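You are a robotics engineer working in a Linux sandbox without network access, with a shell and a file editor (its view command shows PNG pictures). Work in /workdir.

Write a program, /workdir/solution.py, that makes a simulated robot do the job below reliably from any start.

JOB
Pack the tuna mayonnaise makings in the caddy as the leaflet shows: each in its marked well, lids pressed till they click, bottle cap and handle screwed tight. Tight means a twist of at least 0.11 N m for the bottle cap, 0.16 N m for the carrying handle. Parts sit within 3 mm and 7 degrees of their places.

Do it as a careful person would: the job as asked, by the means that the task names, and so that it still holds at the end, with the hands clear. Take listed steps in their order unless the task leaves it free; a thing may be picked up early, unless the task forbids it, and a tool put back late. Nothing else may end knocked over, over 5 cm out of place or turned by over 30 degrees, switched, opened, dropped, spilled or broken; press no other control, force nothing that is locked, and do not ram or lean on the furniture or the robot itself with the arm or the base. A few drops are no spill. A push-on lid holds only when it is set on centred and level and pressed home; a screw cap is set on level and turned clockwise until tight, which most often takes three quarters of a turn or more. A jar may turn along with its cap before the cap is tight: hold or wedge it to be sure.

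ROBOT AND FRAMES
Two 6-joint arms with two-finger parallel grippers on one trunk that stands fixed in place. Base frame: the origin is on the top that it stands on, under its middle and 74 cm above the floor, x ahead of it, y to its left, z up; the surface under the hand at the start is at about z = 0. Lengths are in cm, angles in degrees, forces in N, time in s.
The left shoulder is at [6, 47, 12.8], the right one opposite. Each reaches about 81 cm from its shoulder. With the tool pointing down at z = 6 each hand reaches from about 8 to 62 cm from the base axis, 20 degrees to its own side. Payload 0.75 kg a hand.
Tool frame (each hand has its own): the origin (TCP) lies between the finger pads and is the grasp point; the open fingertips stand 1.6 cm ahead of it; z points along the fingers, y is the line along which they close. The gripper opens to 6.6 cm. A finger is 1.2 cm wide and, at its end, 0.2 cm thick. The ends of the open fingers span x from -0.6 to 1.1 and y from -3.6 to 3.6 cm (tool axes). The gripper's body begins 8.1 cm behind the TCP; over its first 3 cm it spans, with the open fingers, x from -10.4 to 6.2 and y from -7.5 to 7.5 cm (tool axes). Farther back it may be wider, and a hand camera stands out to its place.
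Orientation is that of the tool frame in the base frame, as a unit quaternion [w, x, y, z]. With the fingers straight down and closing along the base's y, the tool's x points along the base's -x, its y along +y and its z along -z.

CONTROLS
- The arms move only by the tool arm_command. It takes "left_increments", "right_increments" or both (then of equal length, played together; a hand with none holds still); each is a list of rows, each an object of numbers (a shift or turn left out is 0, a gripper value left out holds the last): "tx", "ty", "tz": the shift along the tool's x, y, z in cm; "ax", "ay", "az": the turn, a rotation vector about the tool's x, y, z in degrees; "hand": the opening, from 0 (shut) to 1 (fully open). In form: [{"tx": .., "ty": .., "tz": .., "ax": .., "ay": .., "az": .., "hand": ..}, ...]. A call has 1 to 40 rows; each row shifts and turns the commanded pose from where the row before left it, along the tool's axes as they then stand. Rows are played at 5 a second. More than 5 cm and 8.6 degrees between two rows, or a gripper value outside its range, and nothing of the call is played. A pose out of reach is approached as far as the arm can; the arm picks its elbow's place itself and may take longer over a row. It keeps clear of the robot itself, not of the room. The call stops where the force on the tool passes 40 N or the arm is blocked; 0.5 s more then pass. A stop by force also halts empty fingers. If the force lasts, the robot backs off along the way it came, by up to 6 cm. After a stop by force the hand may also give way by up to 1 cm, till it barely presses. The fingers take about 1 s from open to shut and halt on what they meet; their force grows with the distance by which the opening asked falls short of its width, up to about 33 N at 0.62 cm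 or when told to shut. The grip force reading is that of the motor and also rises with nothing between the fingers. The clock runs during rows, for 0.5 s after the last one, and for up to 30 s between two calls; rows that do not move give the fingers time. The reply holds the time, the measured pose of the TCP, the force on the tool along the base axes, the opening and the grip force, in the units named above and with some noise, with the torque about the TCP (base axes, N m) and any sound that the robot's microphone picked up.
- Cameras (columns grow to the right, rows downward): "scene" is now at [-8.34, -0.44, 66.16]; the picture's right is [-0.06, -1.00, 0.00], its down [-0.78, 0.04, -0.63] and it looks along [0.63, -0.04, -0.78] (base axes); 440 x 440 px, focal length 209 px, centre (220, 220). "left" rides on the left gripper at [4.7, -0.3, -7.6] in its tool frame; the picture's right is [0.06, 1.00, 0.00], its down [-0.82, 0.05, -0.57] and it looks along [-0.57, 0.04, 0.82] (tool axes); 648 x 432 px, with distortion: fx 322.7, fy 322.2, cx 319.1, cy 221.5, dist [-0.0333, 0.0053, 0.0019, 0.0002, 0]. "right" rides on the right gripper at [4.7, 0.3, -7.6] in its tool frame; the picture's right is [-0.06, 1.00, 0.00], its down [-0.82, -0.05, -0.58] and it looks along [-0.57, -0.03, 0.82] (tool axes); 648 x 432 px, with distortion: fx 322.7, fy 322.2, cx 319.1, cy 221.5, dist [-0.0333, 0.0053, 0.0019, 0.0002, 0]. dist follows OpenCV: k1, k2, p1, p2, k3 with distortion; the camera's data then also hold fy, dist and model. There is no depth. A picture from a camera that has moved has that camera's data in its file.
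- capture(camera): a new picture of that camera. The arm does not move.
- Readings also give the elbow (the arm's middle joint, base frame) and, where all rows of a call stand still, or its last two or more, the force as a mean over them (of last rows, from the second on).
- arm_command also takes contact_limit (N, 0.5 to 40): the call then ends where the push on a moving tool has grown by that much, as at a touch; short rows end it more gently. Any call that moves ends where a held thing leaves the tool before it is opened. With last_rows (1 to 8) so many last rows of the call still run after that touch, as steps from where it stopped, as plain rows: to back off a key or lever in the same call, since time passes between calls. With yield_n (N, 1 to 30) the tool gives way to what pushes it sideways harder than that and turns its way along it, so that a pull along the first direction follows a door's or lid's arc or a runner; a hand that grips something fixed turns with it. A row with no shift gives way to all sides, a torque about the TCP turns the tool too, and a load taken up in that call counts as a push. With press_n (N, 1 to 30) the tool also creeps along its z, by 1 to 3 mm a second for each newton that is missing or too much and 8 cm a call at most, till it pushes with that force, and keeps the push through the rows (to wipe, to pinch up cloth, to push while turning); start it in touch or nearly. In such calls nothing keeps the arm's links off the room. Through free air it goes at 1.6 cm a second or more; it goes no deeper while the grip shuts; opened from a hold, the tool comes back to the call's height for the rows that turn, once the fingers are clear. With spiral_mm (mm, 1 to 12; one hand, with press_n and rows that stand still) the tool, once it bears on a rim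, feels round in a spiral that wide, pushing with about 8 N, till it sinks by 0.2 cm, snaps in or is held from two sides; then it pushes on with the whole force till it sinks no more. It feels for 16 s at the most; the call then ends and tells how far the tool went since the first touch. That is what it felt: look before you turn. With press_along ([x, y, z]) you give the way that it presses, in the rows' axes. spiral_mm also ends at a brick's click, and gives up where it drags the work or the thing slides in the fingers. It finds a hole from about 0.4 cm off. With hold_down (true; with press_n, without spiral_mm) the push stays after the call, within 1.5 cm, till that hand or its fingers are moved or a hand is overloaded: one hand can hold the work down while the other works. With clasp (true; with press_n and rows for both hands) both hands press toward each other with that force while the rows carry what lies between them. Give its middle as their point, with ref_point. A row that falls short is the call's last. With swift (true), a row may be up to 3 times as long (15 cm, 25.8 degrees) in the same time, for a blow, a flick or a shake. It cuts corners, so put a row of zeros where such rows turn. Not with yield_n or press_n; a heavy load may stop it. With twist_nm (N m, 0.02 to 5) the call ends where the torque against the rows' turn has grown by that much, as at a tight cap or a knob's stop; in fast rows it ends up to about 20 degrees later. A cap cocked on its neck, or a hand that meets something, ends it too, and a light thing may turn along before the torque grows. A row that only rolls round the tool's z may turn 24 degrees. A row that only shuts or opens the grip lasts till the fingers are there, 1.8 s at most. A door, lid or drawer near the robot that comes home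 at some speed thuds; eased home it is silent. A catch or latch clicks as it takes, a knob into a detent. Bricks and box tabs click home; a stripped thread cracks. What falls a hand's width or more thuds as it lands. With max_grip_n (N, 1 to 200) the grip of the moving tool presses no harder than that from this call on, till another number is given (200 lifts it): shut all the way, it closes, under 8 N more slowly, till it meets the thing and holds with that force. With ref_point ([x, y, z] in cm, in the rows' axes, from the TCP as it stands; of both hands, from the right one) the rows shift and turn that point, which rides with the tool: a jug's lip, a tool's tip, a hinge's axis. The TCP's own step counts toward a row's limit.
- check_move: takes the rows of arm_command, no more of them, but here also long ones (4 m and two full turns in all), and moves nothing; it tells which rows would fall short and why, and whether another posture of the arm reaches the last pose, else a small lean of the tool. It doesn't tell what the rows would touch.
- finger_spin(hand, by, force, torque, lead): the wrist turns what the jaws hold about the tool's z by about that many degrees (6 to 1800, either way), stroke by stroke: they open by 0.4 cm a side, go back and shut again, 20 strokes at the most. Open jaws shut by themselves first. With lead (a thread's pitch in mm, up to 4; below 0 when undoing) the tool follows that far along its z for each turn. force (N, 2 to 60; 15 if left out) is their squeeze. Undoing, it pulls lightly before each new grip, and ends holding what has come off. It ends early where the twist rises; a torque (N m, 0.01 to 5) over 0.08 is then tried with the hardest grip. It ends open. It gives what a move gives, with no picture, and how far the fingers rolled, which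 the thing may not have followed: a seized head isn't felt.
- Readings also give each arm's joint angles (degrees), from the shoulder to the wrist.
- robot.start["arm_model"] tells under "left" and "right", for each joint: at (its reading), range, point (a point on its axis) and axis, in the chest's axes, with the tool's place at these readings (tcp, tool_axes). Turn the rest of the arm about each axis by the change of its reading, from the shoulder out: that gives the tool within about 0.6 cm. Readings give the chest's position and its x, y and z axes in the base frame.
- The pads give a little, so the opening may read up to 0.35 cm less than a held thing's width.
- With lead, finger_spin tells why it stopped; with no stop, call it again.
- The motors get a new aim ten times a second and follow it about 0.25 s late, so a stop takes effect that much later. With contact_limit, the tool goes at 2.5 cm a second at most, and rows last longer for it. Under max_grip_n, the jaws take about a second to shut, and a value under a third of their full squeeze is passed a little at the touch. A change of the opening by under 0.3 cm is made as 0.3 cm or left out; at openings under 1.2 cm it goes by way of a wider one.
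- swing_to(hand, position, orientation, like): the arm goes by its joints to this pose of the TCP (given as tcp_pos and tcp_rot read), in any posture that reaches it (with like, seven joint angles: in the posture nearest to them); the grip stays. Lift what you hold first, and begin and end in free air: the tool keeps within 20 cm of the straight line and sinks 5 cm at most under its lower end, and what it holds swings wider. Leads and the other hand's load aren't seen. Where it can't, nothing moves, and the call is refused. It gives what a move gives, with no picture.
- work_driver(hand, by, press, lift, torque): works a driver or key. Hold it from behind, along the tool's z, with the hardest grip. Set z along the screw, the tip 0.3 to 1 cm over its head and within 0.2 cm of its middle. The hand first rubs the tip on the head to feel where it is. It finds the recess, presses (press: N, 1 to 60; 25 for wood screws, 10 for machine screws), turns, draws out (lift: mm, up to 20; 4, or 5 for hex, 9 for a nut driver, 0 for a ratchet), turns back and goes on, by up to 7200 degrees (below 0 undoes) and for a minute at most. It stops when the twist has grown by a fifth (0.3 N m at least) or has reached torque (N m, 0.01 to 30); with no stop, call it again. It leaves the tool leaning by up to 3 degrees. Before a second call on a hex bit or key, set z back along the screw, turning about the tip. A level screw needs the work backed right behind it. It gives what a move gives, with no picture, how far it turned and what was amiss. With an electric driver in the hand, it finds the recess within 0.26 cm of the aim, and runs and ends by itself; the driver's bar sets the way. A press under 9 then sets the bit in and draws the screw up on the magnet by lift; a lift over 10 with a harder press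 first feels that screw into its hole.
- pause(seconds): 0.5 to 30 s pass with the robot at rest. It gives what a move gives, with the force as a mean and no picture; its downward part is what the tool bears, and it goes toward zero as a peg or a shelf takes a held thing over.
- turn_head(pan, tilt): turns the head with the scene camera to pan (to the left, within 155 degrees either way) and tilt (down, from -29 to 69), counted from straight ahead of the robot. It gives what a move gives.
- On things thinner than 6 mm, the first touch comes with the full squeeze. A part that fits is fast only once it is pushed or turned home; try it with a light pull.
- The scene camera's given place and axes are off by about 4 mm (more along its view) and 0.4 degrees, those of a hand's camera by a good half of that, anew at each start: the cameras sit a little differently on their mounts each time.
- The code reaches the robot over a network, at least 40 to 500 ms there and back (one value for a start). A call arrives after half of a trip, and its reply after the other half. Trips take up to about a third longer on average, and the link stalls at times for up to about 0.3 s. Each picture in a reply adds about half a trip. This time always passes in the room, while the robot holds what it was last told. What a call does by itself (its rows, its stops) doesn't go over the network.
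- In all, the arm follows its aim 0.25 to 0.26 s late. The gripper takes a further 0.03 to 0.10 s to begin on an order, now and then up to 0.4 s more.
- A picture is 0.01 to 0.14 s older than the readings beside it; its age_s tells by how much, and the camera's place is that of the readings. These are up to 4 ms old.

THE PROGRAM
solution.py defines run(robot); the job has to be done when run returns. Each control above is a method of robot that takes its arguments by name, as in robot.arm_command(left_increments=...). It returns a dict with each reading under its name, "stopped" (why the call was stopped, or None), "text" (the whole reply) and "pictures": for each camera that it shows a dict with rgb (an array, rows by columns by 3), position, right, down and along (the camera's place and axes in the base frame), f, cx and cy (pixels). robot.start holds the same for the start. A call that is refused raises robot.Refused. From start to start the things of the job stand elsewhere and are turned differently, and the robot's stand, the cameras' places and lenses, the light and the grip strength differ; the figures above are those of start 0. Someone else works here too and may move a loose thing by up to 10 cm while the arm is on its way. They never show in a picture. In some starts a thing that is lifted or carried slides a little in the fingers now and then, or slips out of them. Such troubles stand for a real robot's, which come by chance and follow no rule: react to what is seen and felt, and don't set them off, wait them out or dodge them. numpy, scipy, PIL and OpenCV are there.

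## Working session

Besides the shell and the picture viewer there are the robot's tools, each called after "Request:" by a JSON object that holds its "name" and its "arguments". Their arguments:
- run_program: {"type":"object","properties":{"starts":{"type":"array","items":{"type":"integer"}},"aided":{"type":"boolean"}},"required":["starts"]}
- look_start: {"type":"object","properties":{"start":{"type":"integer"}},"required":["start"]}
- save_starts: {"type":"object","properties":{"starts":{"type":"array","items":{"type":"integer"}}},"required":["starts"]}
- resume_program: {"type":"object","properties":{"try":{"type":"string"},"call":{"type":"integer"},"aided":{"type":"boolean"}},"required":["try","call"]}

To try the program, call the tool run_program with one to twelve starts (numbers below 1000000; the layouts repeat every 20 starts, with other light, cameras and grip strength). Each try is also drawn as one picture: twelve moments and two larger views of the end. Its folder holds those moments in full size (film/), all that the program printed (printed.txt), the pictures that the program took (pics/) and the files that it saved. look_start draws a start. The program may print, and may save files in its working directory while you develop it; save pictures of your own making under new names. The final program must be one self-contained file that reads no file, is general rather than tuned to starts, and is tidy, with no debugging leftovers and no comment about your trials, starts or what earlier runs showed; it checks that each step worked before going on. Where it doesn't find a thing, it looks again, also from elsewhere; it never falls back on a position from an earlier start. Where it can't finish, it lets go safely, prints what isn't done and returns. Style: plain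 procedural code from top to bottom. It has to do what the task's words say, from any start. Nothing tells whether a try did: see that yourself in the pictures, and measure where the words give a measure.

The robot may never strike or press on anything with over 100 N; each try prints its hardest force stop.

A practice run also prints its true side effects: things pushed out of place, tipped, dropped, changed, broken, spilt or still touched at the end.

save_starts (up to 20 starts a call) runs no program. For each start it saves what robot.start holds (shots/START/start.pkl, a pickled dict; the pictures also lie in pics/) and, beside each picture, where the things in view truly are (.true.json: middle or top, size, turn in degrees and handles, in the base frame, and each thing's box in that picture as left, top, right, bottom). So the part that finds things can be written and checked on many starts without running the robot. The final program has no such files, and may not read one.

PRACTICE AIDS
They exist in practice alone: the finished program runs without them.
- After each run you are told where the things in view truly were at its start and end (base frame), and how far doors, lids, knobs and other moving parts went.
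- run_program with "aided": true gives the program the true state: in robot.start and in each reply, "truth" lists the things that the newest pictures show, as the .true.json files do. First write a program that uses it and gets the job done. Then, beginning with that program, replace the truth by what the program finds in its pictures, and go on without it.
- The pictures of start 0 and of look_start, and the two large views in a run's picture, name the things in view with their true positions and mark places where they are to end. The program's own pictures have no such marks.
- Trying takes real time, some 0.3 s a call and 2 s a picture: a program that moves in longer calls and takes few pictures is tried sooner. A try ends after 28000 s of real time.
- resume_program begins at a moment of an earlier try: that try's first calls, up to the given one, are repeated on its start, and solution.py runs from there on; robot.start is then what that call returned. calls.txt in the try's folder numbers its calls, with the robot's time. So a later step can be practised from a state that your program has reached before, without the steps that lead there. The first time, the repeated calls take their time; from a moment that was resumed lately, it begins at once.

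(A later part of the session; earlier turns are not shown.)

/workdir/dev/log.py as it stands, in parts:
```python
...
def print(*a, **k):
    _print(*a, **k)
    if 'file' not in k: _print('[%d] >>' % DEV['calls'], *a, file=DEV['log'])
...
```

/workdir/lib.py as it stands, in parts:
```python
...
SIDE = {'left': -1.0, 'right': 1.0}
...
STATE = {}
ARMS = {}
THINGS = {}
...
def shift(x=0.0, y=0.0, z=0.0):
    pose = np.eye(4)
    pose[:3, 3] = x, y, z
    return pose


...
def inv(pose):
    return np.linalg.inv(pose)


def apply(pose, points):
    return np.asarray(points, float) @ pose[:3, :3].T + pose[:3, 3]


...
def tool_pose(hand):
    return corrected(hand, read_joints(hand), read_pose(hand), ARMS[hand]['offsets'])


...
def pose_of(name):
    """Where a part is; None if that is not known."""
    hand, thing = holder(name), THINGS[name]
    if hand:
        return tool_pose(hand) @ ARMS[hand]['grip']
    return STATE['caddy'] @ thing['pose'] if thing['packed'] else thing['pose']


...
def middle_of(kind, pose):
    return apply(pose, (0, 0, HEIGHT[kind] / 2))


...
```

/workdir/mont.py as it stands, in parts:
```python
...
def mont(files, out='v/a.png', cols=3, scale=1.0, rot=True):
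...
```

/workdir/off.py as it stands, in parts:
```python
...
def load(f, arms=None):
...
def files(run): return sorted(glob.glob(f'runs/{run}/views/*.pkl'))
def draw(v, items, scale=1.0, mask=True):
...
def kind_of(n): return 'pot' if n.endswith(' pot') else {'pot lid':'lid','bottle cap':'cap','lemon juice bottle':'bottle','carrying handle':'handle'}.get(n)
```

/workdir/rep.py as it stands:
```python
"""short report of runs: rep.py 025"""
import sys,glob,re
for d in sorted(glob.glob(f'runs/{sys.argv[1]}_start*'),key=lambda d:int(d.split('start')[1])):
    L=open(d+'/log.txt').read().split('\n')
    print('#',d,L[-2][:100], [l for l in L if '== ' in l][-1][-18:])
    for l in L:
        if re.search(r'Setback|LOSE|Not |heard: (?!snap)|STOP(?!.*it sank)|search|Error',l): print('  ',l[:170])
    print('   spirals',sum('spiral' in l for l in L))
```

```bash
cd /workdir && for s in 20 23 32 35; do echo "### $s"; awk '/== screw_on cap/,0' runs/025_start$s/log.txt | head -48 | cut -c1-190; done
```

```text
### 20
[411] == screw_on cap bottle cpu 49 t 793
[411] pick right cap lean 0
[414] look 35/0.62/0.62 cap true [46.7, -17.8, 2.1] t0 | err [-0.15 -0.1  -0.16] tilt 0.1
[417] look 53/0.95/0.95 cap true [46.7, -17.8, 2.1] t0 | err [-0.17 -0.09 -0.17] tilt 0.1
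[419] closed 2.91 q [34.8 33.9 77.7  2.2 67.3  7. ]
[421] grip 29/0.94/0.00 cap true [46.7, -17.9, 4.7] t0 | err [-0.13 -0.14 -0.06] tilt 0.3
[423] grip 29/0.94/0.00 cap true [37.7, -11.4, 16.4] t0 | err [-0.03 -0.1  -0.01] tilt 0.5
[423] caddy 78/0.72/0.00 [ 0.   -0.07 -0.06 -0.    0.    0.03]
[425] grip 29/0.94/0.00 cap true [37.7, -11.3, 13.1] t1 | err [-0.11 -0.11 -0.  ] tilt 0.8
[428] lower 0.3 lag 0.27 [0.06 0.02]
[429] press 5  [-0.9, 1.3, 8.3] [ 5.94 -8.5   8.55]
[430] press 5 {'spiral_mm': 4} [-0.6, -2.2, 10.1] [ 5.89 -8.63  7.94]
[432] roll 148 False [-0.1, 0.05, 0.06] [ 5.98 -8.34  7.8 ]
[438] roll 299 False [-0.13, 0.09, 0.12] [ 5.99 -8.44  7.54]
[444] roll 284 True [-0.01, 0.02, -0.07] [ 5.73 -8.46  7.41]
[454] roll 4 True [0.04, 0.01, -0.07] [ 6.11 -8.43  7.26]
[457] caddy 121/0.84/0.00 [-0.05 -0.04 -0.04 -0.    0.01  0.05]
[457] inspect 52/0.93/0.00 cap true [37.7, -11.5, 10.5] t0 | err [-0.   -0.06 -0.09] tilt 0.0 beside 0.07 above -0.00 lean 0.0
[457] == screw_on handle stud cpu 50 t 903
[457] pick right handle lean 105
[460] look 56/0.72/0.67 handle true [47.8, -8.0, 2.2] t89 | err [-0.19 -0.21  0.49] tilt 90.8
[464] look 61/0.74/0.74 handle true [47.8, -8.0, 2.2] t89 | err [-0.2  -0.14  0.48] tilt 90.7
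[467] closed 1.5 q [43.  42.3 62.7 -1.1 59.9 15.3]
[469] grip 36/0.97/0.00 handle true [47.8, -8.1, 4.5] t89 | err [ 0.13  0.11 -0.29] tilt 89.9
[469] -- put_down right
[471] grip 26/0.68/0.00 handle true [14.9, 0.5, 4.3] t85 | err [-0.06 -0.05 -0.15] tilt 97.9
[475] look 60/0.73/0.72 handle true [14.0, -0.5, 1.3] t86 | err [ 0.06 -0.16 -0.08] tilt 85.7
[475] pick left handle lean 90
[479] look 76/0.85/0.85 handle true [14.0, -0.5, 1.3] t86 | err [ 0.09  0.03 -0.06] tilt 85.6
[485] look 61/0.70/0.70 handle true [14.0, -0.5, 1.3] t86 | err [-0.01  0.18  0.  ] tilt 84.9
[487] closed 1.54 q [82.  30.5 85.7 -4.5 58.8 20.2]
[489] grip 39/0.91/0.00 handle true [14.1, -0.2, 3.2] t87 | err [-0.09  0.12  0.  ] tilt 86.6
[489] -- hand_over handle
[493] grip 28/0.64/0.00 handle true [14.7, -0.1, 9.9] t1 | err [ 0.03  0.07 -0.12] tilt 0.6
[503] closed 3.0 q [78.8 22.2 71.2  2.6 84.3  0.4]
[509] grip 49/0.65/0.00 handle true [22.6, -21.8, 10.9] t1 | err [-0.03 -0.05 -0.1 ] tilt 1.1
[511] grip 52/0.69/0.00 handle true [32.6, -7.5, 16.1] t1 | err [ 0.04 -0.05 -0.15] tilt 1.1
[511] caddy 78/0.54/0.00 [ 0.08 -0.07 -0.03  0.    0.   -0.02]
[513] grip 69/0.92/0.00 handle true [32.8, -7.3, 12.3] t1 | err [-0.02 -0.04 -0.1 ] tilt 1.1
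[520] lower 0.3 lag 0.24 [0.1 0.1]
[521] press 5  [-1.6, -2.2, 3.7] [ 0.76 -4.34 13.56]
[523] roll 152 False [0.02, -0.14, 0.1] [ 0.8  -4.15 13.5 ]
[530] roll 298 False [-0.11, 0.12, 0.13] [ 0.71 -4.42 13.18]
[538] roll 298 False [-0.05, 0.03, 0.1] [ 0.62 -4.31 13.26]
[543] roll 298 False [-0.02, 0.06, 0.1] [ 0.85 -3.8  13.4 ]
[550] roll 299 False [-0.15, 0.15, 0.08] [ 0.84 -4.23 13.21]
[554] roll 87 True [-0.04, 0.1, -0.33] [ 0.94 -4.29 13.18]
[559] roll 1 True [-0.12, -0.05, -0.35] [ 0.78 -4.24 13.06]
### 23
[467] == screw_on cap bottle cpu 56 t 774
[467] pick right cap lean 0
[470] look 48/0.86/0.86 cap true [49.0, -39.7, 2.1] t0 | err [-0.49 -0.31  0.02] tilt 0.1
[473] look 51/0.91/0.91 cap true [49.0, -39.7, 2.1] t0 | err [-0.49 -0.27 -0.06] tilt 0.1
[475] closed 2.83 q [11.5 24.6 94.5 -5.2 62.7  3.2]
[477] grip 29/1.00/0.00 cap true [48.7, -39.6, 4.9] t1 | err [-0.5  -0.26  0.03] tilt 1.1
[479] grip 29/1.00/0.00 cap true [37.8, -11.6, 16.2] t1 | err [-0.17 -0.19  0.05] tilt 1.2
[479] caddy 74/0.72/0.00 [-0.07 -0.13 -0.04  0.    0.    0.05]
[481] grip 25/0.86/0.00 cap true [37.7, -11.5, 12.8] t1 | err [-0.13 -0.17  0.04] tilt 0.3
[484] lower 0.3 lag -0.26 [-0.05  0.01]
[485] press 5  [-0.8, -0.4, 6.4] [ 5.91 -8.66  7.9 ]
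[487] roll 151 False [0.2, 0.01, 0.11] [ 5.91 -8.51  7.87]
[493] roll 299 False [-0.12, 0.08, 0.12] [ 6.02 -8.36  7.59]
[498] roll 260 True [0.03, -0.1, -0.03] [ 5.82 -8.52  7.24]
[503] roll 4 True [0.0, 0.13, -0.07] [ 5.95 -8.69  7.21]
[506] caddy 126/0.86/0.00 [-0.06 -0.02 -0.02 -0.01  0.   -0.02]
[506] inspect 49/0.88/0.00 cap true [37.8, -11.5, 10.5] t0 | err [-0.09 -0.04 -0.05] tilt 0.1 beside 0.12 above 0.01 lean 0.1
[506] == screw_on handle stud cpu 57 t 864
[506] pick right handle lean 90
[509] look 81/0.82/0.82 handle true [46.0, -8.8, 2.5] t86 | err [ 0.03  0.05 -0.11] tilt 86.1
[512] look 75/0.77/0.77 handle true [46.0, -8.8, 2.5] t86 | err [-0.03  0.13 -0.15] tilt 86.5
[516] closed 1.54 q [ 46.2  52.3  44.4  -7.5  87.4 -44.1]
[518] grip 52/0.72/0.00 handle true [46.1, -9.3, 4.7] t85 | err [-0.04  0.04 -0.12] tilt 85.0
[518] -- put_down right
[520] grip 43/0.61/0.00 handle true [15.1, -0.2, 4.2] t86 | err [-0.06  0.25  0.16] tilt 86.3
[524] look 78/0.76/0.63 handle true [14.8, -0.3, 1.3] t86 | err [0.06 0.63 0.06] tilt 88.7
[524] pick left handle lean 90
[528] look 101/0.93/0.93 handle true [14.8, -0.3, 1.3] t86 | err [-0.02  0.06  0.19] tilt 88.3
[534] look 80/0.88/0.88 handle true [14.8, -0.3, 1.3] t86 | err [-0.07 -0.    0.18] tilt 87.6
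[537] closed 1.54 q [ 78.8  31.5  83.8   5.3  61.3 -14.1]
[539] grip 41/0.85/0.00 handle true [14.7, -0.3, 3.8] t86 | err [-0.07  0.01  0.14] tilt 87.7
[539] -- hand_over handle
[542] grip 29/0.60/0.00 handle true [14.8, 0.4, 10.1] t2 | err [-0.25 -0.09 -0.09] tilt 0.1
[552] closed 3.01 q [80.3 27.9 62.9 -4.6 92.3  0.8]
[558] grip 22/0.85/0.00 handle true [22.6, -21.6, 11.7] t0 | err [-0.    1.04  0.42] tilt 14.0
[558] -- set_aside right
[558] -- put_down right
[560] grip 18/0.75/0.00 handle true [14.5, -1.3, 8.1] t15 | err [0.15 1.19 0.34] tilt 0.6
[564] LOSE 5/0.10/0.02 handle true [14.6, 2.3, 1.3] t86 | err [ 0.22 -2.3   5.51] tilt 0.0
[564] identify handle 1 0.90 [14.91  2.75  1.57]
[564] >> Setback: the handle is not where it was.
[564] -- regroup
[567] pick left handle lean 90
[571] look 85/0.98/0.98 handle true [14.6, 2.3, 1.3] t86 | err [-0.05 -0.16 -0.03] tilt 85.9
[575] look 62/0.67/0.67 handle true [14.6, 2.3, 1.3] t86 | err [-0.16  0.04 -0.11] tilt 85.8
[577] closed 1.47 q [ 74.7  30.2  87.6  12.1  67.1 154.7]
[579] grip 32/0.82/0.00 handle true [14.3, 2.2, 3.7] t85 | err [-0.12  0.02 -0.02] tilt 85.8
[579] -- hand_over handle
### 32
[448] == screw_on cap bottle cpu 58 t 988
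[448] pick right cap lean 0
[452] look 49/0.88/0.88 cap true [42.7, -40.8, 2.1] t0 | err [0.09 0.05 0.06] tilt 0.0
[455] look 48/0.86/0.86 cap true [42.7, -40.8, 2.1] t0 | err [0.08 0.02 0.08] tilt 0.1
[457] closed 2.9 q [  9.4  14.9 110.2   0.4  57.6  -5.4]
[459] grip 30/1.00/0.00 cap true [42.4, -40.8, 4.6] t1 | err [0.09 0.   0.1 ] tilt 0.7
[461] grip 29/0.97/0.00 cap true [37.8, -11.6, 16.1] t1 | err [-0.02 -0.02  0.08] tilt 1.0
[461] caddy 59/0.65/0.00 [ 0.06  0.01  0.03  0.    0.01 -0.09]
[463] grip 31/0.94/0.00 cap true [37.9, -11.2, 12.8] t1 | err [-0.1  -0.13  0.35] tilt 13.8
[466] lower 0.3 lag 0.40 [0.1  0.09]
[467] press 5  [-0.4, 0.1, 4.4] [ 6.26 -8.26  8.06]
[468] press 5 {'spiral_mm': 4} [-2.6, -5.0, 4.6] [ 6.01 -8.5   7.51]
[470] roll 155 False [0.12, -0.05, 0.06] [ 5.94 -7.95  7.28]
[476] roll 298 False [-0.06, 0.1, 0.07] [ 5.95 -8.48  6.96]
[481] roll 209 True [0.07, 0.01, -0.08] [ 6.08 -8.47  6.9 ]
[485] roll 30 False [-0.15, 0.08, 0.09] [ 6.05 -8.49  6.9 ]
[486] roll 33 True [0.05, 0.03, -0.04] [ 6.1  -8.58  6.89]
[491] roll 2 True [0.04, 0.02, -0.05] [ 5.96 -8.43  6.86]
[494] caddy 133/0.84/0.00 [ 0.07  0.03  0.05 -0.02 -0.   -0.05]
[494] inspect 51/0.91/0.00 cap true [37.7, -11.5, 10.5] t0 | err [0.08 0.04 0.  ] tilt 0.0 beside 0.06 above 0.00 lean 0.0
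[494] == screw_on handle stud cpu 59 t 1121
[494] pick right handle lean 90
[498] look 64/0.64/0.64 handle true [47.8, -5.1, 2.4] t85 | err [ 0.07 -0.02  0.06] tilt 85.7
[501] look 60/0.63/0.63 handle true [47.8, -5.1, 2.4] t85 | err [ 0.15 -0.03  0.01] tilt 85.5
[503] closed 1.54 q [42.4 50.2 48.9  7.6 74.4 65.2]
[505] grip 43/0.59/0.00 handle true [47.7, -5.7, 4.3] t84 | err [ 0.19 -0.07  0.02] tilt 84.7
[505] -- put_down right
[507] grip 52/0.71/0.00 handle true [14.8, 0.0, 4.6] t86 | err [-0.01  0.17 -0.06] tilt 86.7
[511] look 75/0.73/0.73 handle true [14.0, -0.2, 1.3] t86 | err [-0.03  0.21 -0.13] tilt 86.2
[511] pick left handle lean 90
[515] look 91/0.99/0.99 handle true [14.0, -0.2, 1.3] t86 | err [-0.06  0.05 -0.  ] tilt 86.7
[518] look 79/0.89/0.89 handle true [14.0, -0.2, 1.3] t86 | err [-0.03  0.16  0.06] tilt 86.6
[523] closed 1.54 q [ 79.8  30.4  86.5   1.3  60.  -12.4]
[525] grip 38/0.88/0.00 handle true [13.9, 0.0, 4.0] t87 | err [0.02 0.16 0.12] tilt 88.1
[525] -- hand_over handle
[529] grip 28/0.64/0.00 handle true [14.8, 0.4, 9.8] t2 | err [ 0.01  0.15 -0.16] tilt 0.3
[538] closed 3.02 q [79.  26.6 65.7  0.  90.2 -6.3]
[544] grip 48/0.67/0.00 handle true [22.9, -21.8, 11.0] t1 | err [-0.    0.04 -0.06] tilt 1.0
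[546] grip 22/0.88/0.00 handle true [32.4, -7.2, 16.5] t1 | err [0.46 0.8  0.32] tilt 12.2
[546] caddy 87/0.64/0.00 [ 0.05 -0.   -0.02 -0.   -0.01 -0.09]
[548] grip 55/0.76/0.00 handle true [32.2, -8.1, 12.4] t13 | err [-0.01 -0.06  0.06] tilt 13.2
[555] lower 0.3 lag 0.49 [0.29 0.32]
[556] press 5  [0.3, 1.4, 2.6] [ 1.03 -4.16 12.92]
[558] roll 158 False [-0.02, -0.02, 0.05] [ 1.11 -4.41 12.64]
[565] caddy 89/0.62/0.00 [ 0.07  0.01  0.03 -0.01  0.   -0.1 ]
[565] LOSE 18/0.21/0.00 handle true [34.7, -11.3, 5.5] t86 | err [-2.05  4.05  5.56] tilt 0.0
[565] >> Setback: the handle is not where it was put.
[565] -- regroup
### 35
[463] == screw_on cap bottle cpu 134 t 953
[463] pick right cap lean 0
[467] look 30/0.54/0.54 cap true [31.9, -31.8, 2.1] t0 | err [-0.14 -0.03 -0.14] tilt 0.0
[471] look 50/0.89/0.89 cap true [31.9, -31.8, 2.1] t0 | err [-0.14 -0.07 -0.01] tilt 0.0
[473] closed 2.88 q [ 30.6   2.2 128.1  -0.1  49.6  -0.6]
[475] grip 30/0.97/0.00 cap true [31.7, -31.9, 5.0] t0 | err [-0.21 -0.05 -0.  ] tilt 0.3
[477] grip 29/0.97/0.00 cap true [38.0, -11.4, 16.2] t1 | err [-0.06 -0.04 -0.02] tilt 0.4
[477] caddy 64/0.76/0.00 [ 0.05 -0.06 -0.01 -0.   -0.   -0.1 ]
[479] grip 28/0.90/0.00 cap true [38.0, -11.4, 12.7] t0 | err [-0.11 -0.06  0.01] tilt 0.4
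[486] lower 0.3 lag 0.43 [0.28 0.22]
[487] press 5  [1.7, 2.3, 6.3] [ 6.3 -8.2  8.7]
[488] STOP arm_command stopped in row 8 (right hand): it sank and bears again, or is held from two sides; the commanded pose is now the measured one
[488] press 5 {'spiral_mm': 4} [-1.9, -0.3, 0.6] [ 6.38 -8.07  8.12]
[488] >> Setback: the cap does not sit on its thread.
[488] -- regroup
[492] grip 29/0.94/0.00 cap true [37.8, -11.3, 16.7] t24 | err [-0.03 -0.05 -0.06] tilt 14.6
[492] caddy 57/0.66/0.00 [ 0.06 -0.06  0.04 -0.   -0.   -0.11]
[494] grip 24/0.83/0.00 cap true [37.7, -11.5, 13.0] t9 | err [-0.21 -0.25  0.26] tilt 10.3
[501] lower 0.3 lag 0.52 [0.02 0.22]
[502] press 5  [-0.5, 0.4, 6.2] [ 5.97 -8.28  8.44]
[503] press 5 {'spiral_mm': 4} [3.8, 2.3, 6.0] [ 6.06 -9.02  8.64]
[503] >> Setback: the cap does not sit on its thread.
[503] -- regroup
[505] -- set_aside right
[505] -- put_down right
[507] grip 28/0.97/0.00 cap true [14.6, 0.5, 3.3] t3 | err [-0.04 -0.21  0.17] tilt 1.1
[511] look 50/0.89/0.89 cap true [14.8, 0.4, 0.9] t0 | err [ 0.02 -0.22  0.11] tilt 0.7
[511] pick right cap lean 0
[514] look 49/0.88/0.88 cap true [14.8, 0.4, 0.9] t0 | err [ 0.06 -0.01  0.07] tilt 0.7
[517] look 45/0.80/0.80 cap true [14.8, 0.4, 0.9] t0 | err [ 0.05 -0.   -0.02] tilt 0.6
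[519] closed 2.81 q [79.7 32.3 83.8 -0.4 63.3 -1.8]
[521] grip 29/0.97/0.00 cap true [14.7, 0.3, 3.8] t0 | err [0.02 0.04 0.07] tilt 0.4
[523] grip 28/1.00/0.00 cap true [37.7, -11.5, 16.5] t1 | err [-0.11 -0.11  0.03] tilt 1.2
[523] caddy 57/0.62/0.00 [ 0.03 -0.08  0.03  0.01  0.01 -0.1 ]
[525] grip 25/0.86/0.00 cap true [38.2, -11.4, 12.6] t1 | err [-0.12 -0.11  0.03] tilt 0.5
[531] lower 0.3 lag 0.42 [ 0.14 -0.01]
[532] press 5  [0.5, 1.0, 3.9] [ 6.08 -8.49  8.33]
[533] press 5 {'spiral_mm': 4} [4.3, 6.8, 5.5] [ 5.85 -8.9   7.8 ]
[535] roll 154 False [0.25, 0.06, 0.08] [ 5.84 -9.1   7.73]
[543] caddy 120/0.78/0.00 [ 0.05 -0.05  0.03 -0.02 -0.    0.  ]
[543] LOSE 4/0.07/0.00 cap true [35.9, -11.9, 11.3] t14 | err [ 1.89  0.4  -0.2 ] tilt 0.0
[543] >> Setback: the cap is not where it was put.
[543] -- regroup
[546] search cap
[548] identify cap 1 0.34 [ 27.79 -13.14   5.07]
[550] identify cap 1 0.31 [41.6  -8.85  5.09]
[552] identify cap 1 0.40 [ 29.13 -11.22   5.04]
[554] identify cap 1 0.34 [ 38.47 -14.84   5.12]
```

```bash
cd /workdir && cat off.py zoom.py z1.py z2.py d1.py mont.py; ls runs | tail -20; ls dev
```

```text
"""offline helpers: load saved views"""
import pickle, glob, cv2, numpy as np, lib
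from lib import *
from mont import mont
np.set_printoptions(precision=2, suppress=True, linewidth=200)
def load(f, arms=None):
    d = pickle.load(open(f, 'rb'))
    raw = dict(d['raw']); raw['rgb'] = cv2.imdecode(raw['rgb'], 1)
    STATE.update(d['state']); STATE['reading'] = d['reading']
    ARMS.update(arms or d['arms']); THINGS.clear(); THINGS.update(d['things'])
    STATE.setdefault('sounds', [])
    if 'table' not in d['state'] and 'caddy' in STATE: STATE['table'] = STATE['caddy'] @ shift(z=-CADDY_TOP)
    for t in THINGS.values(): t.setdefault('packed', False)
    v = make_view(raw, d['camera'] if d['camera'] in SIDE else None)
    v.update(truth=d['truth'], tag=d['tag'], rgb=raw['rgb'], file=f)
    return v
def files(run): return sorted(glob.glob(f'runs/{run}/views/*.pkl'))
def draw(v, items, scale=1.0, mask=True):
    im = np.ascontiguousarray(v['rgb'][:, :, ::-1])
    if mask:
        cs, _ = cv2.findContours((v['free'] < 0.5).astype(np.uint8), cv2.RETR_LIST, cv2.CHAIN_APPROX_NONE); cv2.drawContours(im, cs, -1, (90, 60, 0), 1)
    im = cv2.resize(im, None, fx=scale, fy=scale, interpolation=cv2.INTER_CUBIC)
    for pose, outline, *col in items:
        if not len(outline): continue
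        for p in project(v, apply(pose, outline[:, :3])):
            cv2.circle(im, tuple(np.round(((p + 0.5) * scale - 0.5) * 8).astype(int)), 6, col[0] if col else (0, 255, 255), -1, cv2.LINE_AA, 3)
    im = np.ascontiguousarray(im[::-1, ::-1]) if v['hand'] else im
    cv2.putText(im, v['file'].split('/')[1][-7:] + ' ' + v['file'][-8:-4] + ' ' + str(v['hand']) + ' ' + str(v['tag']), (5, 16), 0, 0.5, (0, 255, 255), 1)
    return im
def kind_of(n): return 'pot' if n.endswith(' pot') else {'pot lid':'lid','bottle cap':'cap','lemon juice bottle':'bottle','carrying handle':'handle'}.get(n)
from off import *
def crop(v, c, half, size=300, items=()):
    c=np.asarray(c,float); p=project(v,c); d=np.linalg.norm(c-v['camera'][:3,3]); r=half*v['focal'][0]/d*1.15
    k=size/(2*r); M=np.array([[k,0,size/2-k*p[0]],[0,k,size/2-k*p[1]]])
    im=cv2.warpAffine(np.ascontiguousarray(v['rgb'][:,:,::-1]),M,(size,size),flags=cv2.INTER_CUBIC)
    for pose,o,*col in items:
        if len(o):
            for q in project(v,apply(pose,o[:,:3])):
                cv2.circle(im,tuple(np.round((M@np.r_[q,1])*8).astype(int)),9,col[0] if col else (0,255,255),-1,cv2.LINE_AA,3)
    return np.ascontiguousarray(im[::-1,::-1])
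def seen(v,c,m=30):
    p=project(v,np.asarray(c,float)); loc=apply(inv(v['camera']),c)
    return loc[2]>3 and m<p[0]<648-m and m<p[1]<432-m and v['free'][int(p[1])-m//2:int(p[1])+m//2,int(p[0])-m//2:int(p[0])+m//2].min()>0.5
from zoom import *
import sys
ims=[]
for spec in sys.argv[1:]:
    run,ns=spec.split(':')
    for n in ns.split(','):
        v=load(f'runs/{run}/views/{int(n):04d}.pkl'); hand=v['hand']; name=ARMS[hand]['held']; P=pose_of(name)
        im=crop(v,middle_of(THINGS[name]['kind'],P),4.2,320,[(P,visible_outline(v,name,P))])
        cv2.putText(im,n,(5,18),0,.6,(0,255,255),2); ims.append(im)
mont(ims,cols=4)
from zoom import *
import sys
ims=[]
for spec in sys.argv[1:]:
    run,n,name=spec.split(':')
    v=load(f'runs/{run}/views/{int(n):04d}.pkl'); P=pose_of(name); k=THINGS[name]['kind']
    im=crop(v,middle_of(k,P),8 if k=='handle' else 4.2,320,[(P,visible_outline(v,name,P))])
    cv2.putText(im,n,(5,18),0,.6,(0,255,255),2); ims.append(im)
mont(ims,cols=4)
from zoom import *
v=load('runs/021_start3/views/0459.pkl')
P=pose_of('lid 5'); print(step_of(P), tilt(P), step_of(STATE['table']))
print('lowest', apply(P,skin('lid'))[:,2].min())
for hand in SIDE:
  for grip,cost in grips_of('lid 5',(0,10,20,28,35,44)):
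    out=[]
    pts=hand_points(6.6)
    for spin in turns_of('lid 5')[::2]:
        pose=P@spin@inv(grip)
        j=joint_room(hand,pose)
        if j<0 or pose[2,2]>-0.7: continue
        w=solids(('lid 5',*SIDE)); d=distances(apply(pose,pts),w).min(1); k=d.argmin()
        out.append('%d:%s%.2f'%(j,w[0][k][:3],d[k]))
    print(hand,'%.0f'%(180-tilt(grip)),' '.join(out))
ims=[]
for f in files('021_start3')[:34]:
    u=load(f,dict(ARMS))
    if u['hand'] and u['tag']!='cal' and seen(u,P[:3,3]):
        THINGS['lid 5']['pose']=P
        ims.append(crop(u,P[:3,3],7,400,[(P,visible_outline(u,'lid 5',P))]))
mont(ims[:3],cols=3)
v=load('runs/021_start7/views/0298.pkl')
hand='right'; arm=ARMS[hand]; goal=(pose_of('tomato')@shift(z=LID_SEAT),('tomato',))
tool=grasp_pose(hand,arm['held'],arm['grip'],*goal); goal=raised(hand,tool,5.2); start=tool_pose(hand)
print(gap_along(hand,[start]),gap_along(hand,[goal]),inverse(hand,start),inverse(hand,goal))
lowest=max(start[2,3],goal[2,3])
for level in np.arange(lowest,38,3):
    up, over = (raised(hand, pose, level - pose[2, 3]) for pose in (start, goal))
    legs = [[within_reach(hand, pose) for pose in line(hand, a, b, step)] for a, b, step in ((start, up, 1.5), (up, over, 2.2), (over, goal, 1.5))]
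    print(level,[round(gap_along(hand,l),2) for l in legs],min(joint_room(hand,p) for p in legs[1]),inverse(hand,up))
import sys, cv2, numpy as np, os
def mont(files, out='v/a.png', cols=3, scale=1.0, rot=True):
    ims=[]
    for f in files:
        im=cv2.imread(f) if isinstance(f,str) else f
        if isinstance(f,str) and rot and 'scene' not in f and 'film' not in f: im=np.ascontiguousarray(im[::-1,::-1])
        if scale!=1: im=cv2.resize(im,None,fx=scale,fy=scale,interpolation=cv2.INTER_CUBIC if scale>1 else cv2.INTER_AREA)
        if isinstance(f,str): cv2.putText(im,os.path.basename(f)[:-4],(5,18),0,0.55,(0,255,255),2)
        ims.append(im)
    H=max(i.shape[0] for i in ims); W=max(i.shape[1] for i in ims)
    rows=(len(ims)+cols-1)//cols
    o=np.zeros((rows*H,min(cols,len(ims))*W,3),np.uint8)
    for k,i in enumerate(ims):
        o[k//cols*H:k//cols*H+i.shape[0],k%cols*W:k%cols*W+i.shape[1]]=i
    cv2.imwrite(out,o)
if __name__=='__main__':
    mont(sys.argv[4:],sys.argv[1],int(sys.argv[2]),float(sys.argv[3]))
013_start0
014_start0
015_start0
016_start0
017_start0
018_start0
019_start0
020_start0
021_start3
021_start7
022_start3
022_start7
023_start3
024_start3
025_start20
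025_start23
025_start25
025_start32
025_start35
025_start39
aid.py
exp.py
log.py
servo1.py
servo2.py
servo3.py
t1.py
t2.py
t3.py
t4.py
t5.py
t6.py
t7.py
t8.py
t9.py
trace.py
```

```bash
cd /workdir && export OMP_NUM_THREADS=1 && python3 z1.py 025_start35:477,479,492,494,525 025_start32:461,463 025_start20:425 025_start32:544,546,548 025_start23:558 && cp v/a.png v/b.png && python3 - <<'E'
from off import *
ims=[]
for r,n in (('025_start35',479),('025_start35',525),('025_start32',463),('025_start32',548)):
    v=load(f'runs/{r}/views/{n:04d}.pkl'); ims.append(draw(v,[]))
mont(ims,cols=2)
E
```

```text
(no output)
```

View /workdir/v/b.png

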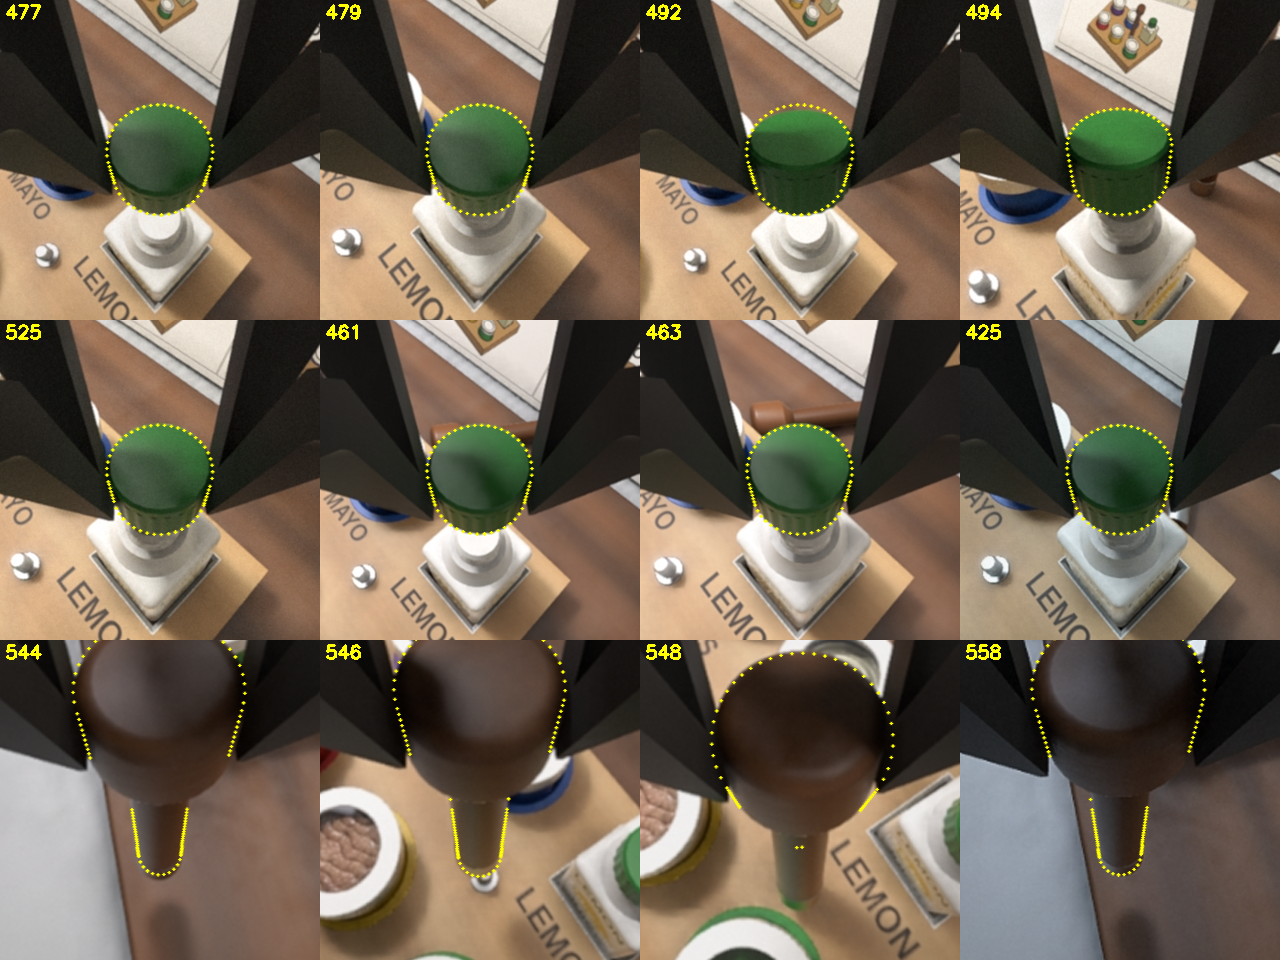

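View /workdir/v/a.png

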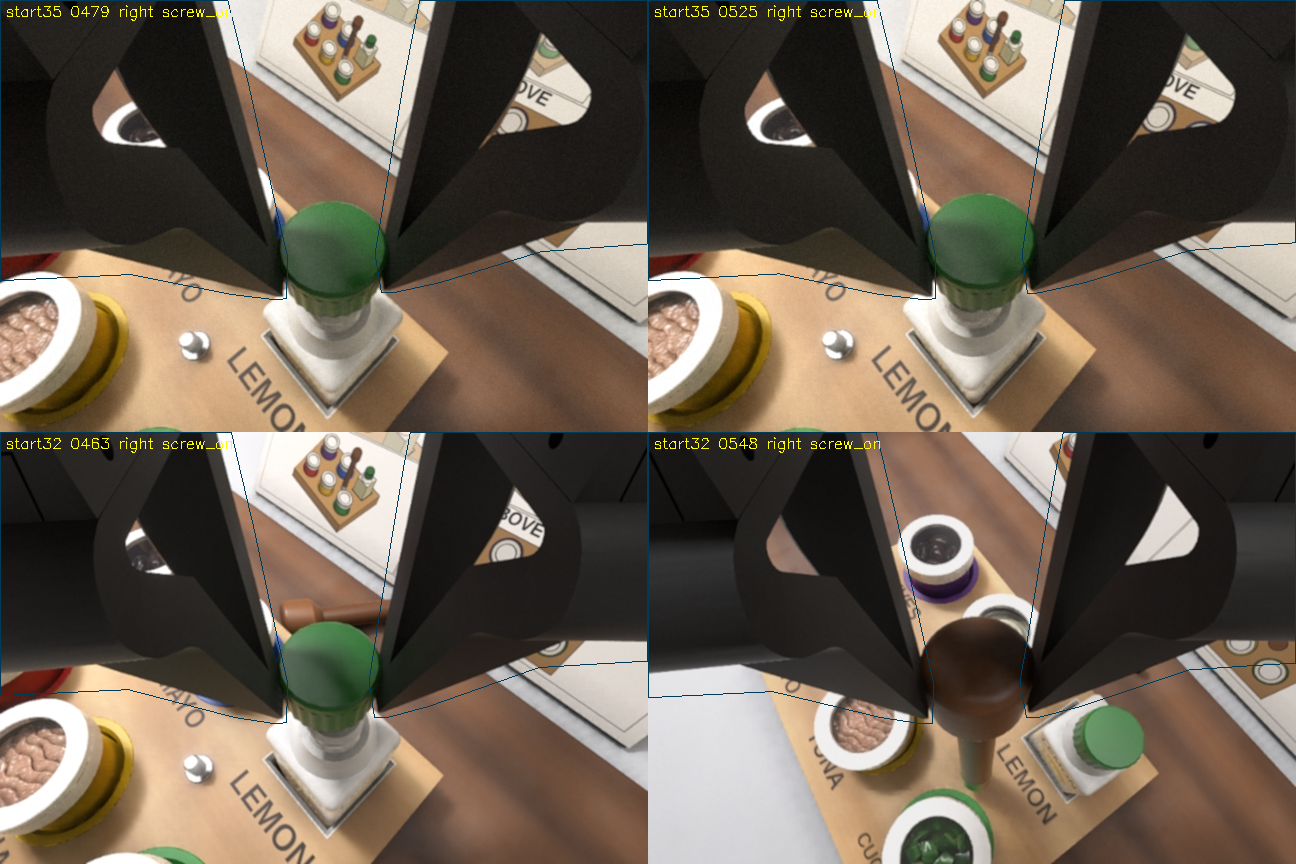

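```bash
cd /workdir && export OMP_NUM_THREADS=1 && cat > slides.py <<'E'
"""true in-hand changes between consecutive in-hand views: slides.py 025"""
import sys
from off import *
for d in sorted(glob.glob(f'runs/{sys.argv[1]}_start*')):
    prev=None; out=[]
    for f in files(d[5:]):
        raw=pickle.load(open(f,'rb'))
        if raw['camera'] not in SIDE or not raw['truth']: continue
        STATE.update(raw['state']); STATE['reading']=raw['reading']; ARMS.update(raw['arms']); THINGS.clear(); THINGS.update(raw['things'])
        hand=raw['camera']; name=ARMS[hand]['held']
        if not name: prev=None; continue
        T=STATE['table']@shift(z=4.2)@inv(STATE['true_caddy']); k=THINGS[name]['kind']; tool=tool_pose(hand)
        c=[(np.linalg.norm(apply(T,t['centre'])-middle_of(k,pose_of(name))),apply(T,t['centre']),t) for t in raw['truth'] if kind_of(t['name'])==k]
        if not c: continue
        _,c,t=min(c,key=lambda e:e[0]); loc=apply(inv(tool),c)
        if prev and prev[0]==(name,hand) and np.linalg.norm(loc-prev[1])>0.3: out.append('%s %s %s d=%s tilt %s->%s'%(f[-8:-4],hand,name,loc-prev[1],prev[2],t['tilt']))
        prev=((name,hand),loc,t['tilt'])
    print('#',d); print('\n'.join('   '+o for o in out))
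E
python3 slides.py 025; python3 slides.py 02[0-2]; python3 rep.py 025 | cut -c1-150 | awk 'NR<200' | grep -v "no free place\|no hand can\|no clear way" | head -70
```

```text
# runs/025_start20
   0279 right lid 4 d=[0.13 0.2  0.2 ] tilt 0->1
   0471 right handle d=[0.05 0.1  0.29] tilt 89->85
# runs/025_start23
   0104 right olive d=[ 0.45  0.19 -0.06] tilt 1->1
   0270 right lid 2 d=[0.45 0.05 0.06] tilt 1->1
   0304 right lid 3 d=[0.22 0.23 0.17] tilt 0->0
   0479 right cap d=[ 0.31 -0.17  0.07] tilt 1->1
   0520 right handle d=[ 0.26 -0.05  0.34] tilt 85->86
   0582 left handle d=[ 0.13  0.38 -0.25] tilt 85->0
# runs/025_start25
   0283 right lid 5 d=[0.1  0.01 0.64] tilt 1->1
# runs/025_start32

# runs/025_start35
   0136 left mayonnaise d=[ 0.13 -0.05  0.32] tilt 0->1
   0250 left tomato d=[ 0.17 -0.01  0.51] tilt 0->1
   0376 right lid 4 d=[ 0.15 -0.07  0.32] tilt 0->1
# runs/025_start39
   0162 right olive d=[0.27 0.17 0.2 ] tilt 0->1
# runs/020_start0

# runs/021_start3
   0161 right olive d=[ 0.36  0.08 -0.06] tilt 0->1
   0189 left cucumber d=[ 0.42 -0.01  0.31] tilt 1->1
   0402 right lid 1 d=[-0.03  0.05  0.32] tilt 0->1
   0404 right lid 1 d=[ 0.23  0.07 -0.18] tilt 1->1
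# runs/021_start7
   0086 left mayonnaise d=[-0.35  0.18 -0.06] tilt 1->1
   0111 right olive d=[-0.29 -0.02  0.18] tilt 1->1
   0141 left cucumber d=[-0.51  0.4  -0.19] tilt 0->1
   0237 left lid 2 d=[-0.31  0.12 -0.11] tilt 1->1
   0304 right lid 5 d=[-0.45  0.07  0.19] tilt 25->1
   0345 right lid 4 d=[-0.12 -0.29  0.01] tilt 0->0
   0423 left bottle d=[ 0.05  0.63 -0.15] tilt 1->2
   0425 left bottle d=[-0.32 -0.21  0.14] tilt 2->1
   0509 right handle d=[-0.16 -0.15  0.24] tilt 86->86
# runs/022_start3

# runs/022_start7

# runs/025_start20 [563] >> The caddy is packed. away cpu 56 t 1143
   spirals 3
# runs/025_start23 [611] >> Not done: the handle on its stud. away cpu 65 t 1053
   [335] LOSE 20/0.17/0.17 lid 5 true [27.5, -11.6, 7.0] t0 | err [12.69 -4.79 -2.25] tilt 4.4
   [335] >> Setback: the lid 5 is not where it was.
   [338] search lid 5
   [396] >> Setback: the lid 5 does not lie true on the tuna pot.
   [564] LOSE 5/0.10/0.02 handle true [14.6, 2.3, 1.3] t86 | err [ 0.22 -2.3   5.51] tilt 0.0
   [564] >> Setback: the handle is not where it was.
   [592] >> Setback: the left hand has no room to turn.
   [611] >> Not done: the handle on its stud.
   spirals 0
# runs/025_start25 [357] >> Not done: the lid on the tuna pot, the bottle in its well, the cap on the bottle, the handl _away cpu 80 t 737
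   [66] search handle
   [300] LOSE 13/0.11/0.11 lid 4 true [30.6, -44.4, 1.8] t0 | err [19.66 10.64 -0.18] tilt 0.3
   [300] >> Setback: the lid 4 is not where it was.
   [303] search lid 4
   [357] >> Not done: the lid on the tuna pot, the bottle in its well, the cap on the bottle, the handle on its stud.
   spirals 3
# runs/025_start32 [683] >> Not done: the handle on its stud. away cpu 90 t 1565
   [330] LOSE 12/0.11/0.11 lid 4 true [37.7, 5.5, 7.0] t0 | err [14.93 26.21 -5.79] tilt 15.5
   [330] >> Setback: the lid 4 is not where it was.
   [333] search lid 4
   [565] LOSE 18/0.21/0.00 handle true [34.7, -11.3, 5.5] t86 | err [-2.05  4.05  5.56] tilt 0.0
   [565] >> Setback: the handle is not where it was put.
   [566] search handle
   [580] >> Setback: the left hand has no room at the handle.
   [636] LOSE 5/0.10/0.02 handle true [15.0, 3.2, 1.3] t86 | err [-0.18 -3.11  5.36] tilt 0.1
   [636] >> Setback: the handle is not where it was.
   [667] >> Setback: the left hand has no room to turn.
   [683] >> Not done: the handle on its stud.
   spirals 4
# runs/025_start35 [810] >> Not done: the cap on the bottle, the handle on its stud. way cpu 151 t 1760
   [62] search handle
   [488] >> Setback: the cap does not sit on its thread.
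   [503] >> Setback: the cap does not sit on its thread.
   [543] LOSE 4/0.07/0.00 cap true [35.9, -11.9, 11.3] t14 | err [ 1.89  0.4  -0.2 ] tilt 0.0
   [543] >> Setback: the cap is not where it was put.
   [546] search cap
   [624] >> Setback: the right hand has no room at the cap.
   [631] LOSE 14/0.47/0.40 cap true [35.9, -11.9, 11.3] t14 | err [-8.81  1.99 -6.18] tilt 0.1
   [631] >> Setback: the cap is not where it was.
   [634] search cap
   [712] LOSE 14/0.52/0.40 cap true [35.9, -11.9, 11.3] t14 | err [-8.24  2.11 -6.23] tilt 0.0
   [712] >> Setback: the cap is not where it was.
   [715] search cap
   [793] LOSE 11/0.35/0.31 cap true [35.9, -11.9, 11.3] t14 | err [-9.36 -1.32 -6.22] tilt 0.0
   [793] >> Setback: the cap is not where it was.
   [796] search cap
   [809] >> Setback: the right hand has no room at the cap.
   [810] >> Not done: the cap on the bottle, the handle on its stud.
   spirals 7
# runs/025_start39 [187] >> Not done: the cucumber pot in its well, the tuna pot in its well, the tomato pot in its wel _away cpu 36 t 408
   [64] search olive
   [187] >> Not done: the cucumber pot in its well, the tuna pot in its well, the tomato pot in its well, the lid on the olive pot, the lid on the cuc
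   spirals 0
```

```bash
cd /workdir && for s in 23 25 32; do echo "### $s"; grep -n "survey\|identify lid\|found\|does not lie" runs/025_start$s/log.txt | grep -i "lid" | cut -c1-150; done; sed -n '/^\[38[0-9]\]/,/^\[41[0-9]\]/p' runs/025_start23/log.txt | head -30 | cut -c1-170; ls runs/025_start23; python3 - <<'E'
import json
for s in (3,5,12):
    import glob
    f=glob.glob(f'shots/{s}/pics/*scene*.true.json')+glob.glob(f'shots/{s}/*scene*.true.json')
    d=json.load(open(f[0])); d=d['things'] if isinstance(d,dict) and 'things' in d else d
    print(s,[(t['centre'],t.get('tilt')) for t in d if t['name']=='pot lid'])
E
```

```text
### 23
10:[62] identify lid 1 12 0.91 [ 34.33 -29.88   1.77]
11:[62] identify lid 2 12 0.90 [ 42.94 -36.66   1.78]
12:[62] identify lid 3 12 0.89 [ 40.47 -20.97   1.8 ]
13:[62] identify lid 4 12 0.91 [34.75 24.29  1.79]
14:[62] identify lid 5 12 0.78 [ 40.65 -15.8    4.75]
23:[62] survey lid 1 true [33.7, -30.8, 1.8] t0 | err [-0.15  0.23 -0.03] tilt 0.3
24:[62] survey lid 2 true [42.3, -37.4, 1.8] t0 | err [-0.26 -0.1  -0.02] tilt 0.1
25:[62] survey lid 3 true [40.0, -22.0, 1.8] t0 | err [-0.17  0.23  0.  ] tilt 0.3
26:[62] survey lid 4 true [34.9, 23.7, 1.8] t0 | err [-0.02 -0.12 -0.01] tilt 0.2
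27:[62] survey lid 5 true [40.0, -22.0, 1.8] t0 | err [0.01 5.4  2.95] tilt 4.4
165:[335] identify lid 5 1 0.27 [39.04 -5.89  4.78]
169:[340] identify lid 5 1 0.37 [38.26 -6.23  4.79]
170:[342] identify lid 5 1 0.29 [ 54.6  -27.79   0.92]
171:[344] identify lid 5 1 0.32 [42.89 -3.27  4.96]
172:[346] identify lid 5 1 0.36 [52.25 19.9   0.71]
173:[348] identify lid 5 1 0.27 [48.41 -3.9   1.85]
174:[350] identify lid 5 1 0.40 [48.32 -3.06  1.83]
175:[352] identify lid 5 1 0.26 [38.14 -6.41  4.79]
176:[356] identify lid 5 1 0.35 [ 54.4  -14.54   0.91]
177:[359] identify lid 5 1 0.69 [53.46 24.65  1.11]
178:[359] found lid 5 true [53.4, 23.0, 1.2] t14 | err [ 0.18  0.63 -0.09] tilt 13.4
191:[396] >> Setback: the lid 5 does not lie true on the tuna pot.
### 25
10:[66] identify lid 1 11 0.92 [ 40.05 -26.78   1.8 ]
11:[66] identify lid 2 11 0.81 [39.48 20.18  1.84]
12:[66] identify lid 3 11 0.91 [ 50.71 -33.64   0.9 ]
13:[66] identify lid 4 11 0.85 [ 50.43 -33.7    1.62]
14:[66] identify lid 5 11 0.85 [ 50.43 -33.7    1.62]
23:[66] survey lid 1 true [40.0, -27.0, 1.8] t0 | err [ 0.09  0.05 -0.  ] tilt 0.3
24:[66] survey lid 2 true [40.0, 20.0, 1.8] t0 | err [0.07 0.02 0.04] tilt 1.0
25:[66] survey lid 3 true [50.5, -33.8, 1.8] t0 | err [ 0.17 -0.13 -0.9 ] tilt 6.5
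26:[66] survey lid 4 true [50.5, -33.8, 1.8] t0 | err [-0.11 -0.2  -0.18] tilt 0.3
27:[66] survey lid 5 true [50.5, -33.8, 1.8] t0 | err [-0.11 -0.19 -0.18] tilt 0.2
158:[300] identify lid 4 1 0.31 [ 71.84 -32.88   1.54]
162:[305] identify lid 4 1 0.18 [ 54.09 -30.63   0.61]
163:[307] identify lid 4 1 0.19 [ 56.51 -29.96   0.62]
164:[309] identify lid 4 1 0.41 [ 72.55 -41.57   1.31]
165:[311] identify lid 4 1 0.22 [ 36.84 -16.94   4.78]
166:[313] identify lid 4 1 0.12 [ 57.2  -29.85   0.74]
167:[316] identify lid 4 1 0.71 [ 30.63 -44.59   1.76]
168:[316] found lid 4 true [30.6, -44.4, 1.8] t0 | err [-0.14 -0.24 -0.04] tilt 0.7
### 32
10:[62] identify lid 1 12 0.93 [ 48.72 -19.41   1.76]
11:[62] identify lid 2 12 0.93 [48.53  3.81  1.8 ]
12:[62] identify lid 3 12 0.88 [ 28.47 -35.62   1.87]
13:[62] identify lid 4 12 0.94 [52.93 31.88  1.21]
14:[62] identify lid 5 12 0.79 [52.53 31.67  1.56]
23:[62] survey lid 1 true [48.3, -19.5, 1.8] t0 | err [ 0.05 -0.11 -0.04] tilt 0.2
24:[62] survey lid 2 true [48.2, 3.6, 1.8] t0 | err [0.03 0.01 0.  ] tilt 0.2
25:[62] survey lid 3 true [28.0, -35.8, 1.8] t0 | err [0.05 0.04 0.07] tilt 1.1
26:[62] survey lid 4 true [52.5, 31.5, 1.4] t17 | err [ 0.2   0.17 -0.19] tilt 15.5
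27:[62] survey lid 5 true [52.5, 31.5, 1.4] t17 | err [-0.2  -0.04  0.16] tilt 17.6
170:[330] identify lid 4 1 0.15 [49.63 27.5   1.84]
174:[335] identify lid 4 1 0.21 [47.8  35.45  1.75]
175:[337] identify lid 4 1 0.21 [49.08 33.72  1.78]
176:[339] identify lid 4 1 0.26 [50.04 34.4   0.65]
177:[341] identify lid 4 1 0.15 [46.52 29.62  1.84]
178:[343] identify lid 4 1 0.15 [36.77 21.21  1.86]
179:[345] identify lid 4 1 0.23 [24.59 63.7   0.74]
180:[347] identify lid 4 1 0.20 [45.87 30.84  2.12]
181:[349] identify lid 4 1 0.44 [37.37 -9.76  4.76]
182:[351] identify lid 4 1 0.23 [41.64 35.26  1.76]
183:[353] identify lid 4 1 0.33 [51.5  -6.04  0.71]
184:[355] identify lid 4 1 0.25 [11.15 41.3   0.74]
185:[357] identify lid 4 1 0.29 [ 37.32 -10.38   4.78]
186:[361] identify lid 4 1 0.15 [ 50.65 -11.14   1.83]
187:[364] identify lid 4 1 0.32 [ 50.98 -29.22   1.91]
188:[364] identify lid 4 0 0.00 None
189:[366] identify lid 4 1 0.33 [ 36.71 -10.     4.81]
190:[369] identify lid 4 1 0.13 [51.2  -8.21  0.82]
191:[372] identify lid 4 1 0.20 [22.33  8.05  0.76]
192:[375] identify lid 4 1 0.28 [ 55.35 -25.74   0.64]
193:[377] identify lid 4 1 0.22 [ 37.98 -10.9    4.77]
194:[380] identify lid 4 1 0.36 [ 36.32 -10.15   4.79]
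195:[383] identify lid 4 1 0.23 [22.83 26.07  0.92]
196:[385] identify lid 4 1 0.24 [ 37.52 -11.68   4.71]
197:[387] identify lid 4 1 0.35 [ 52.4  -33.83   0.81]
198:[389] identify lid 4 1 0.34 [ 35.58 -11.83   4.77]
199:[391] identify lid 4 1 0.59 [ 51.71 -33.84   1.71]
200:[391] found lid 4 true [51.4, -34.2, 1.7] t24 | err [-0.11  0.15  0.01] tilt 8.7
calls.txt
film
film.png
log.txt
pics
printed.txt
solution.py
state_0.pkl
state_116.pkl
state_146.pkl
state_170.pkl
state_196.pkl
state_231.pkl
state_257.pkl
state_287.pkl
state_332.pkl
state_430.pkl
state_467.pkl
state_506.pkl
state_604.pkl
state_62.pkl
state_87.pkl
views
3 [([40.0, -22.0, 1.8], 0), ([42.3, -37.4, 1.8], 0), ([34.9, 23.7, 1.8], 0), ([53.3, 23.0, 1.2], 14), ([33.7, -30.8, 1.8], 0)]
5 [([50.5, -33.8, 1.8], 0), ([40.0, -27.0, 1.8], 0), ([40.0, 20.0, 1.8], 0), ([55.2, 20.2, 0.6], 0), ([30.6, -44.4, 1.8], 0)]
12 [([51.4, -34.2, 1.7], 25), ([28.0, -35.8, 1.8], 0), ([52.5, 31.5, 1.4], 17), ([48.2, 3.6, 1.8], 0), ([48.3, -19.5, 1.8], 0)]
```

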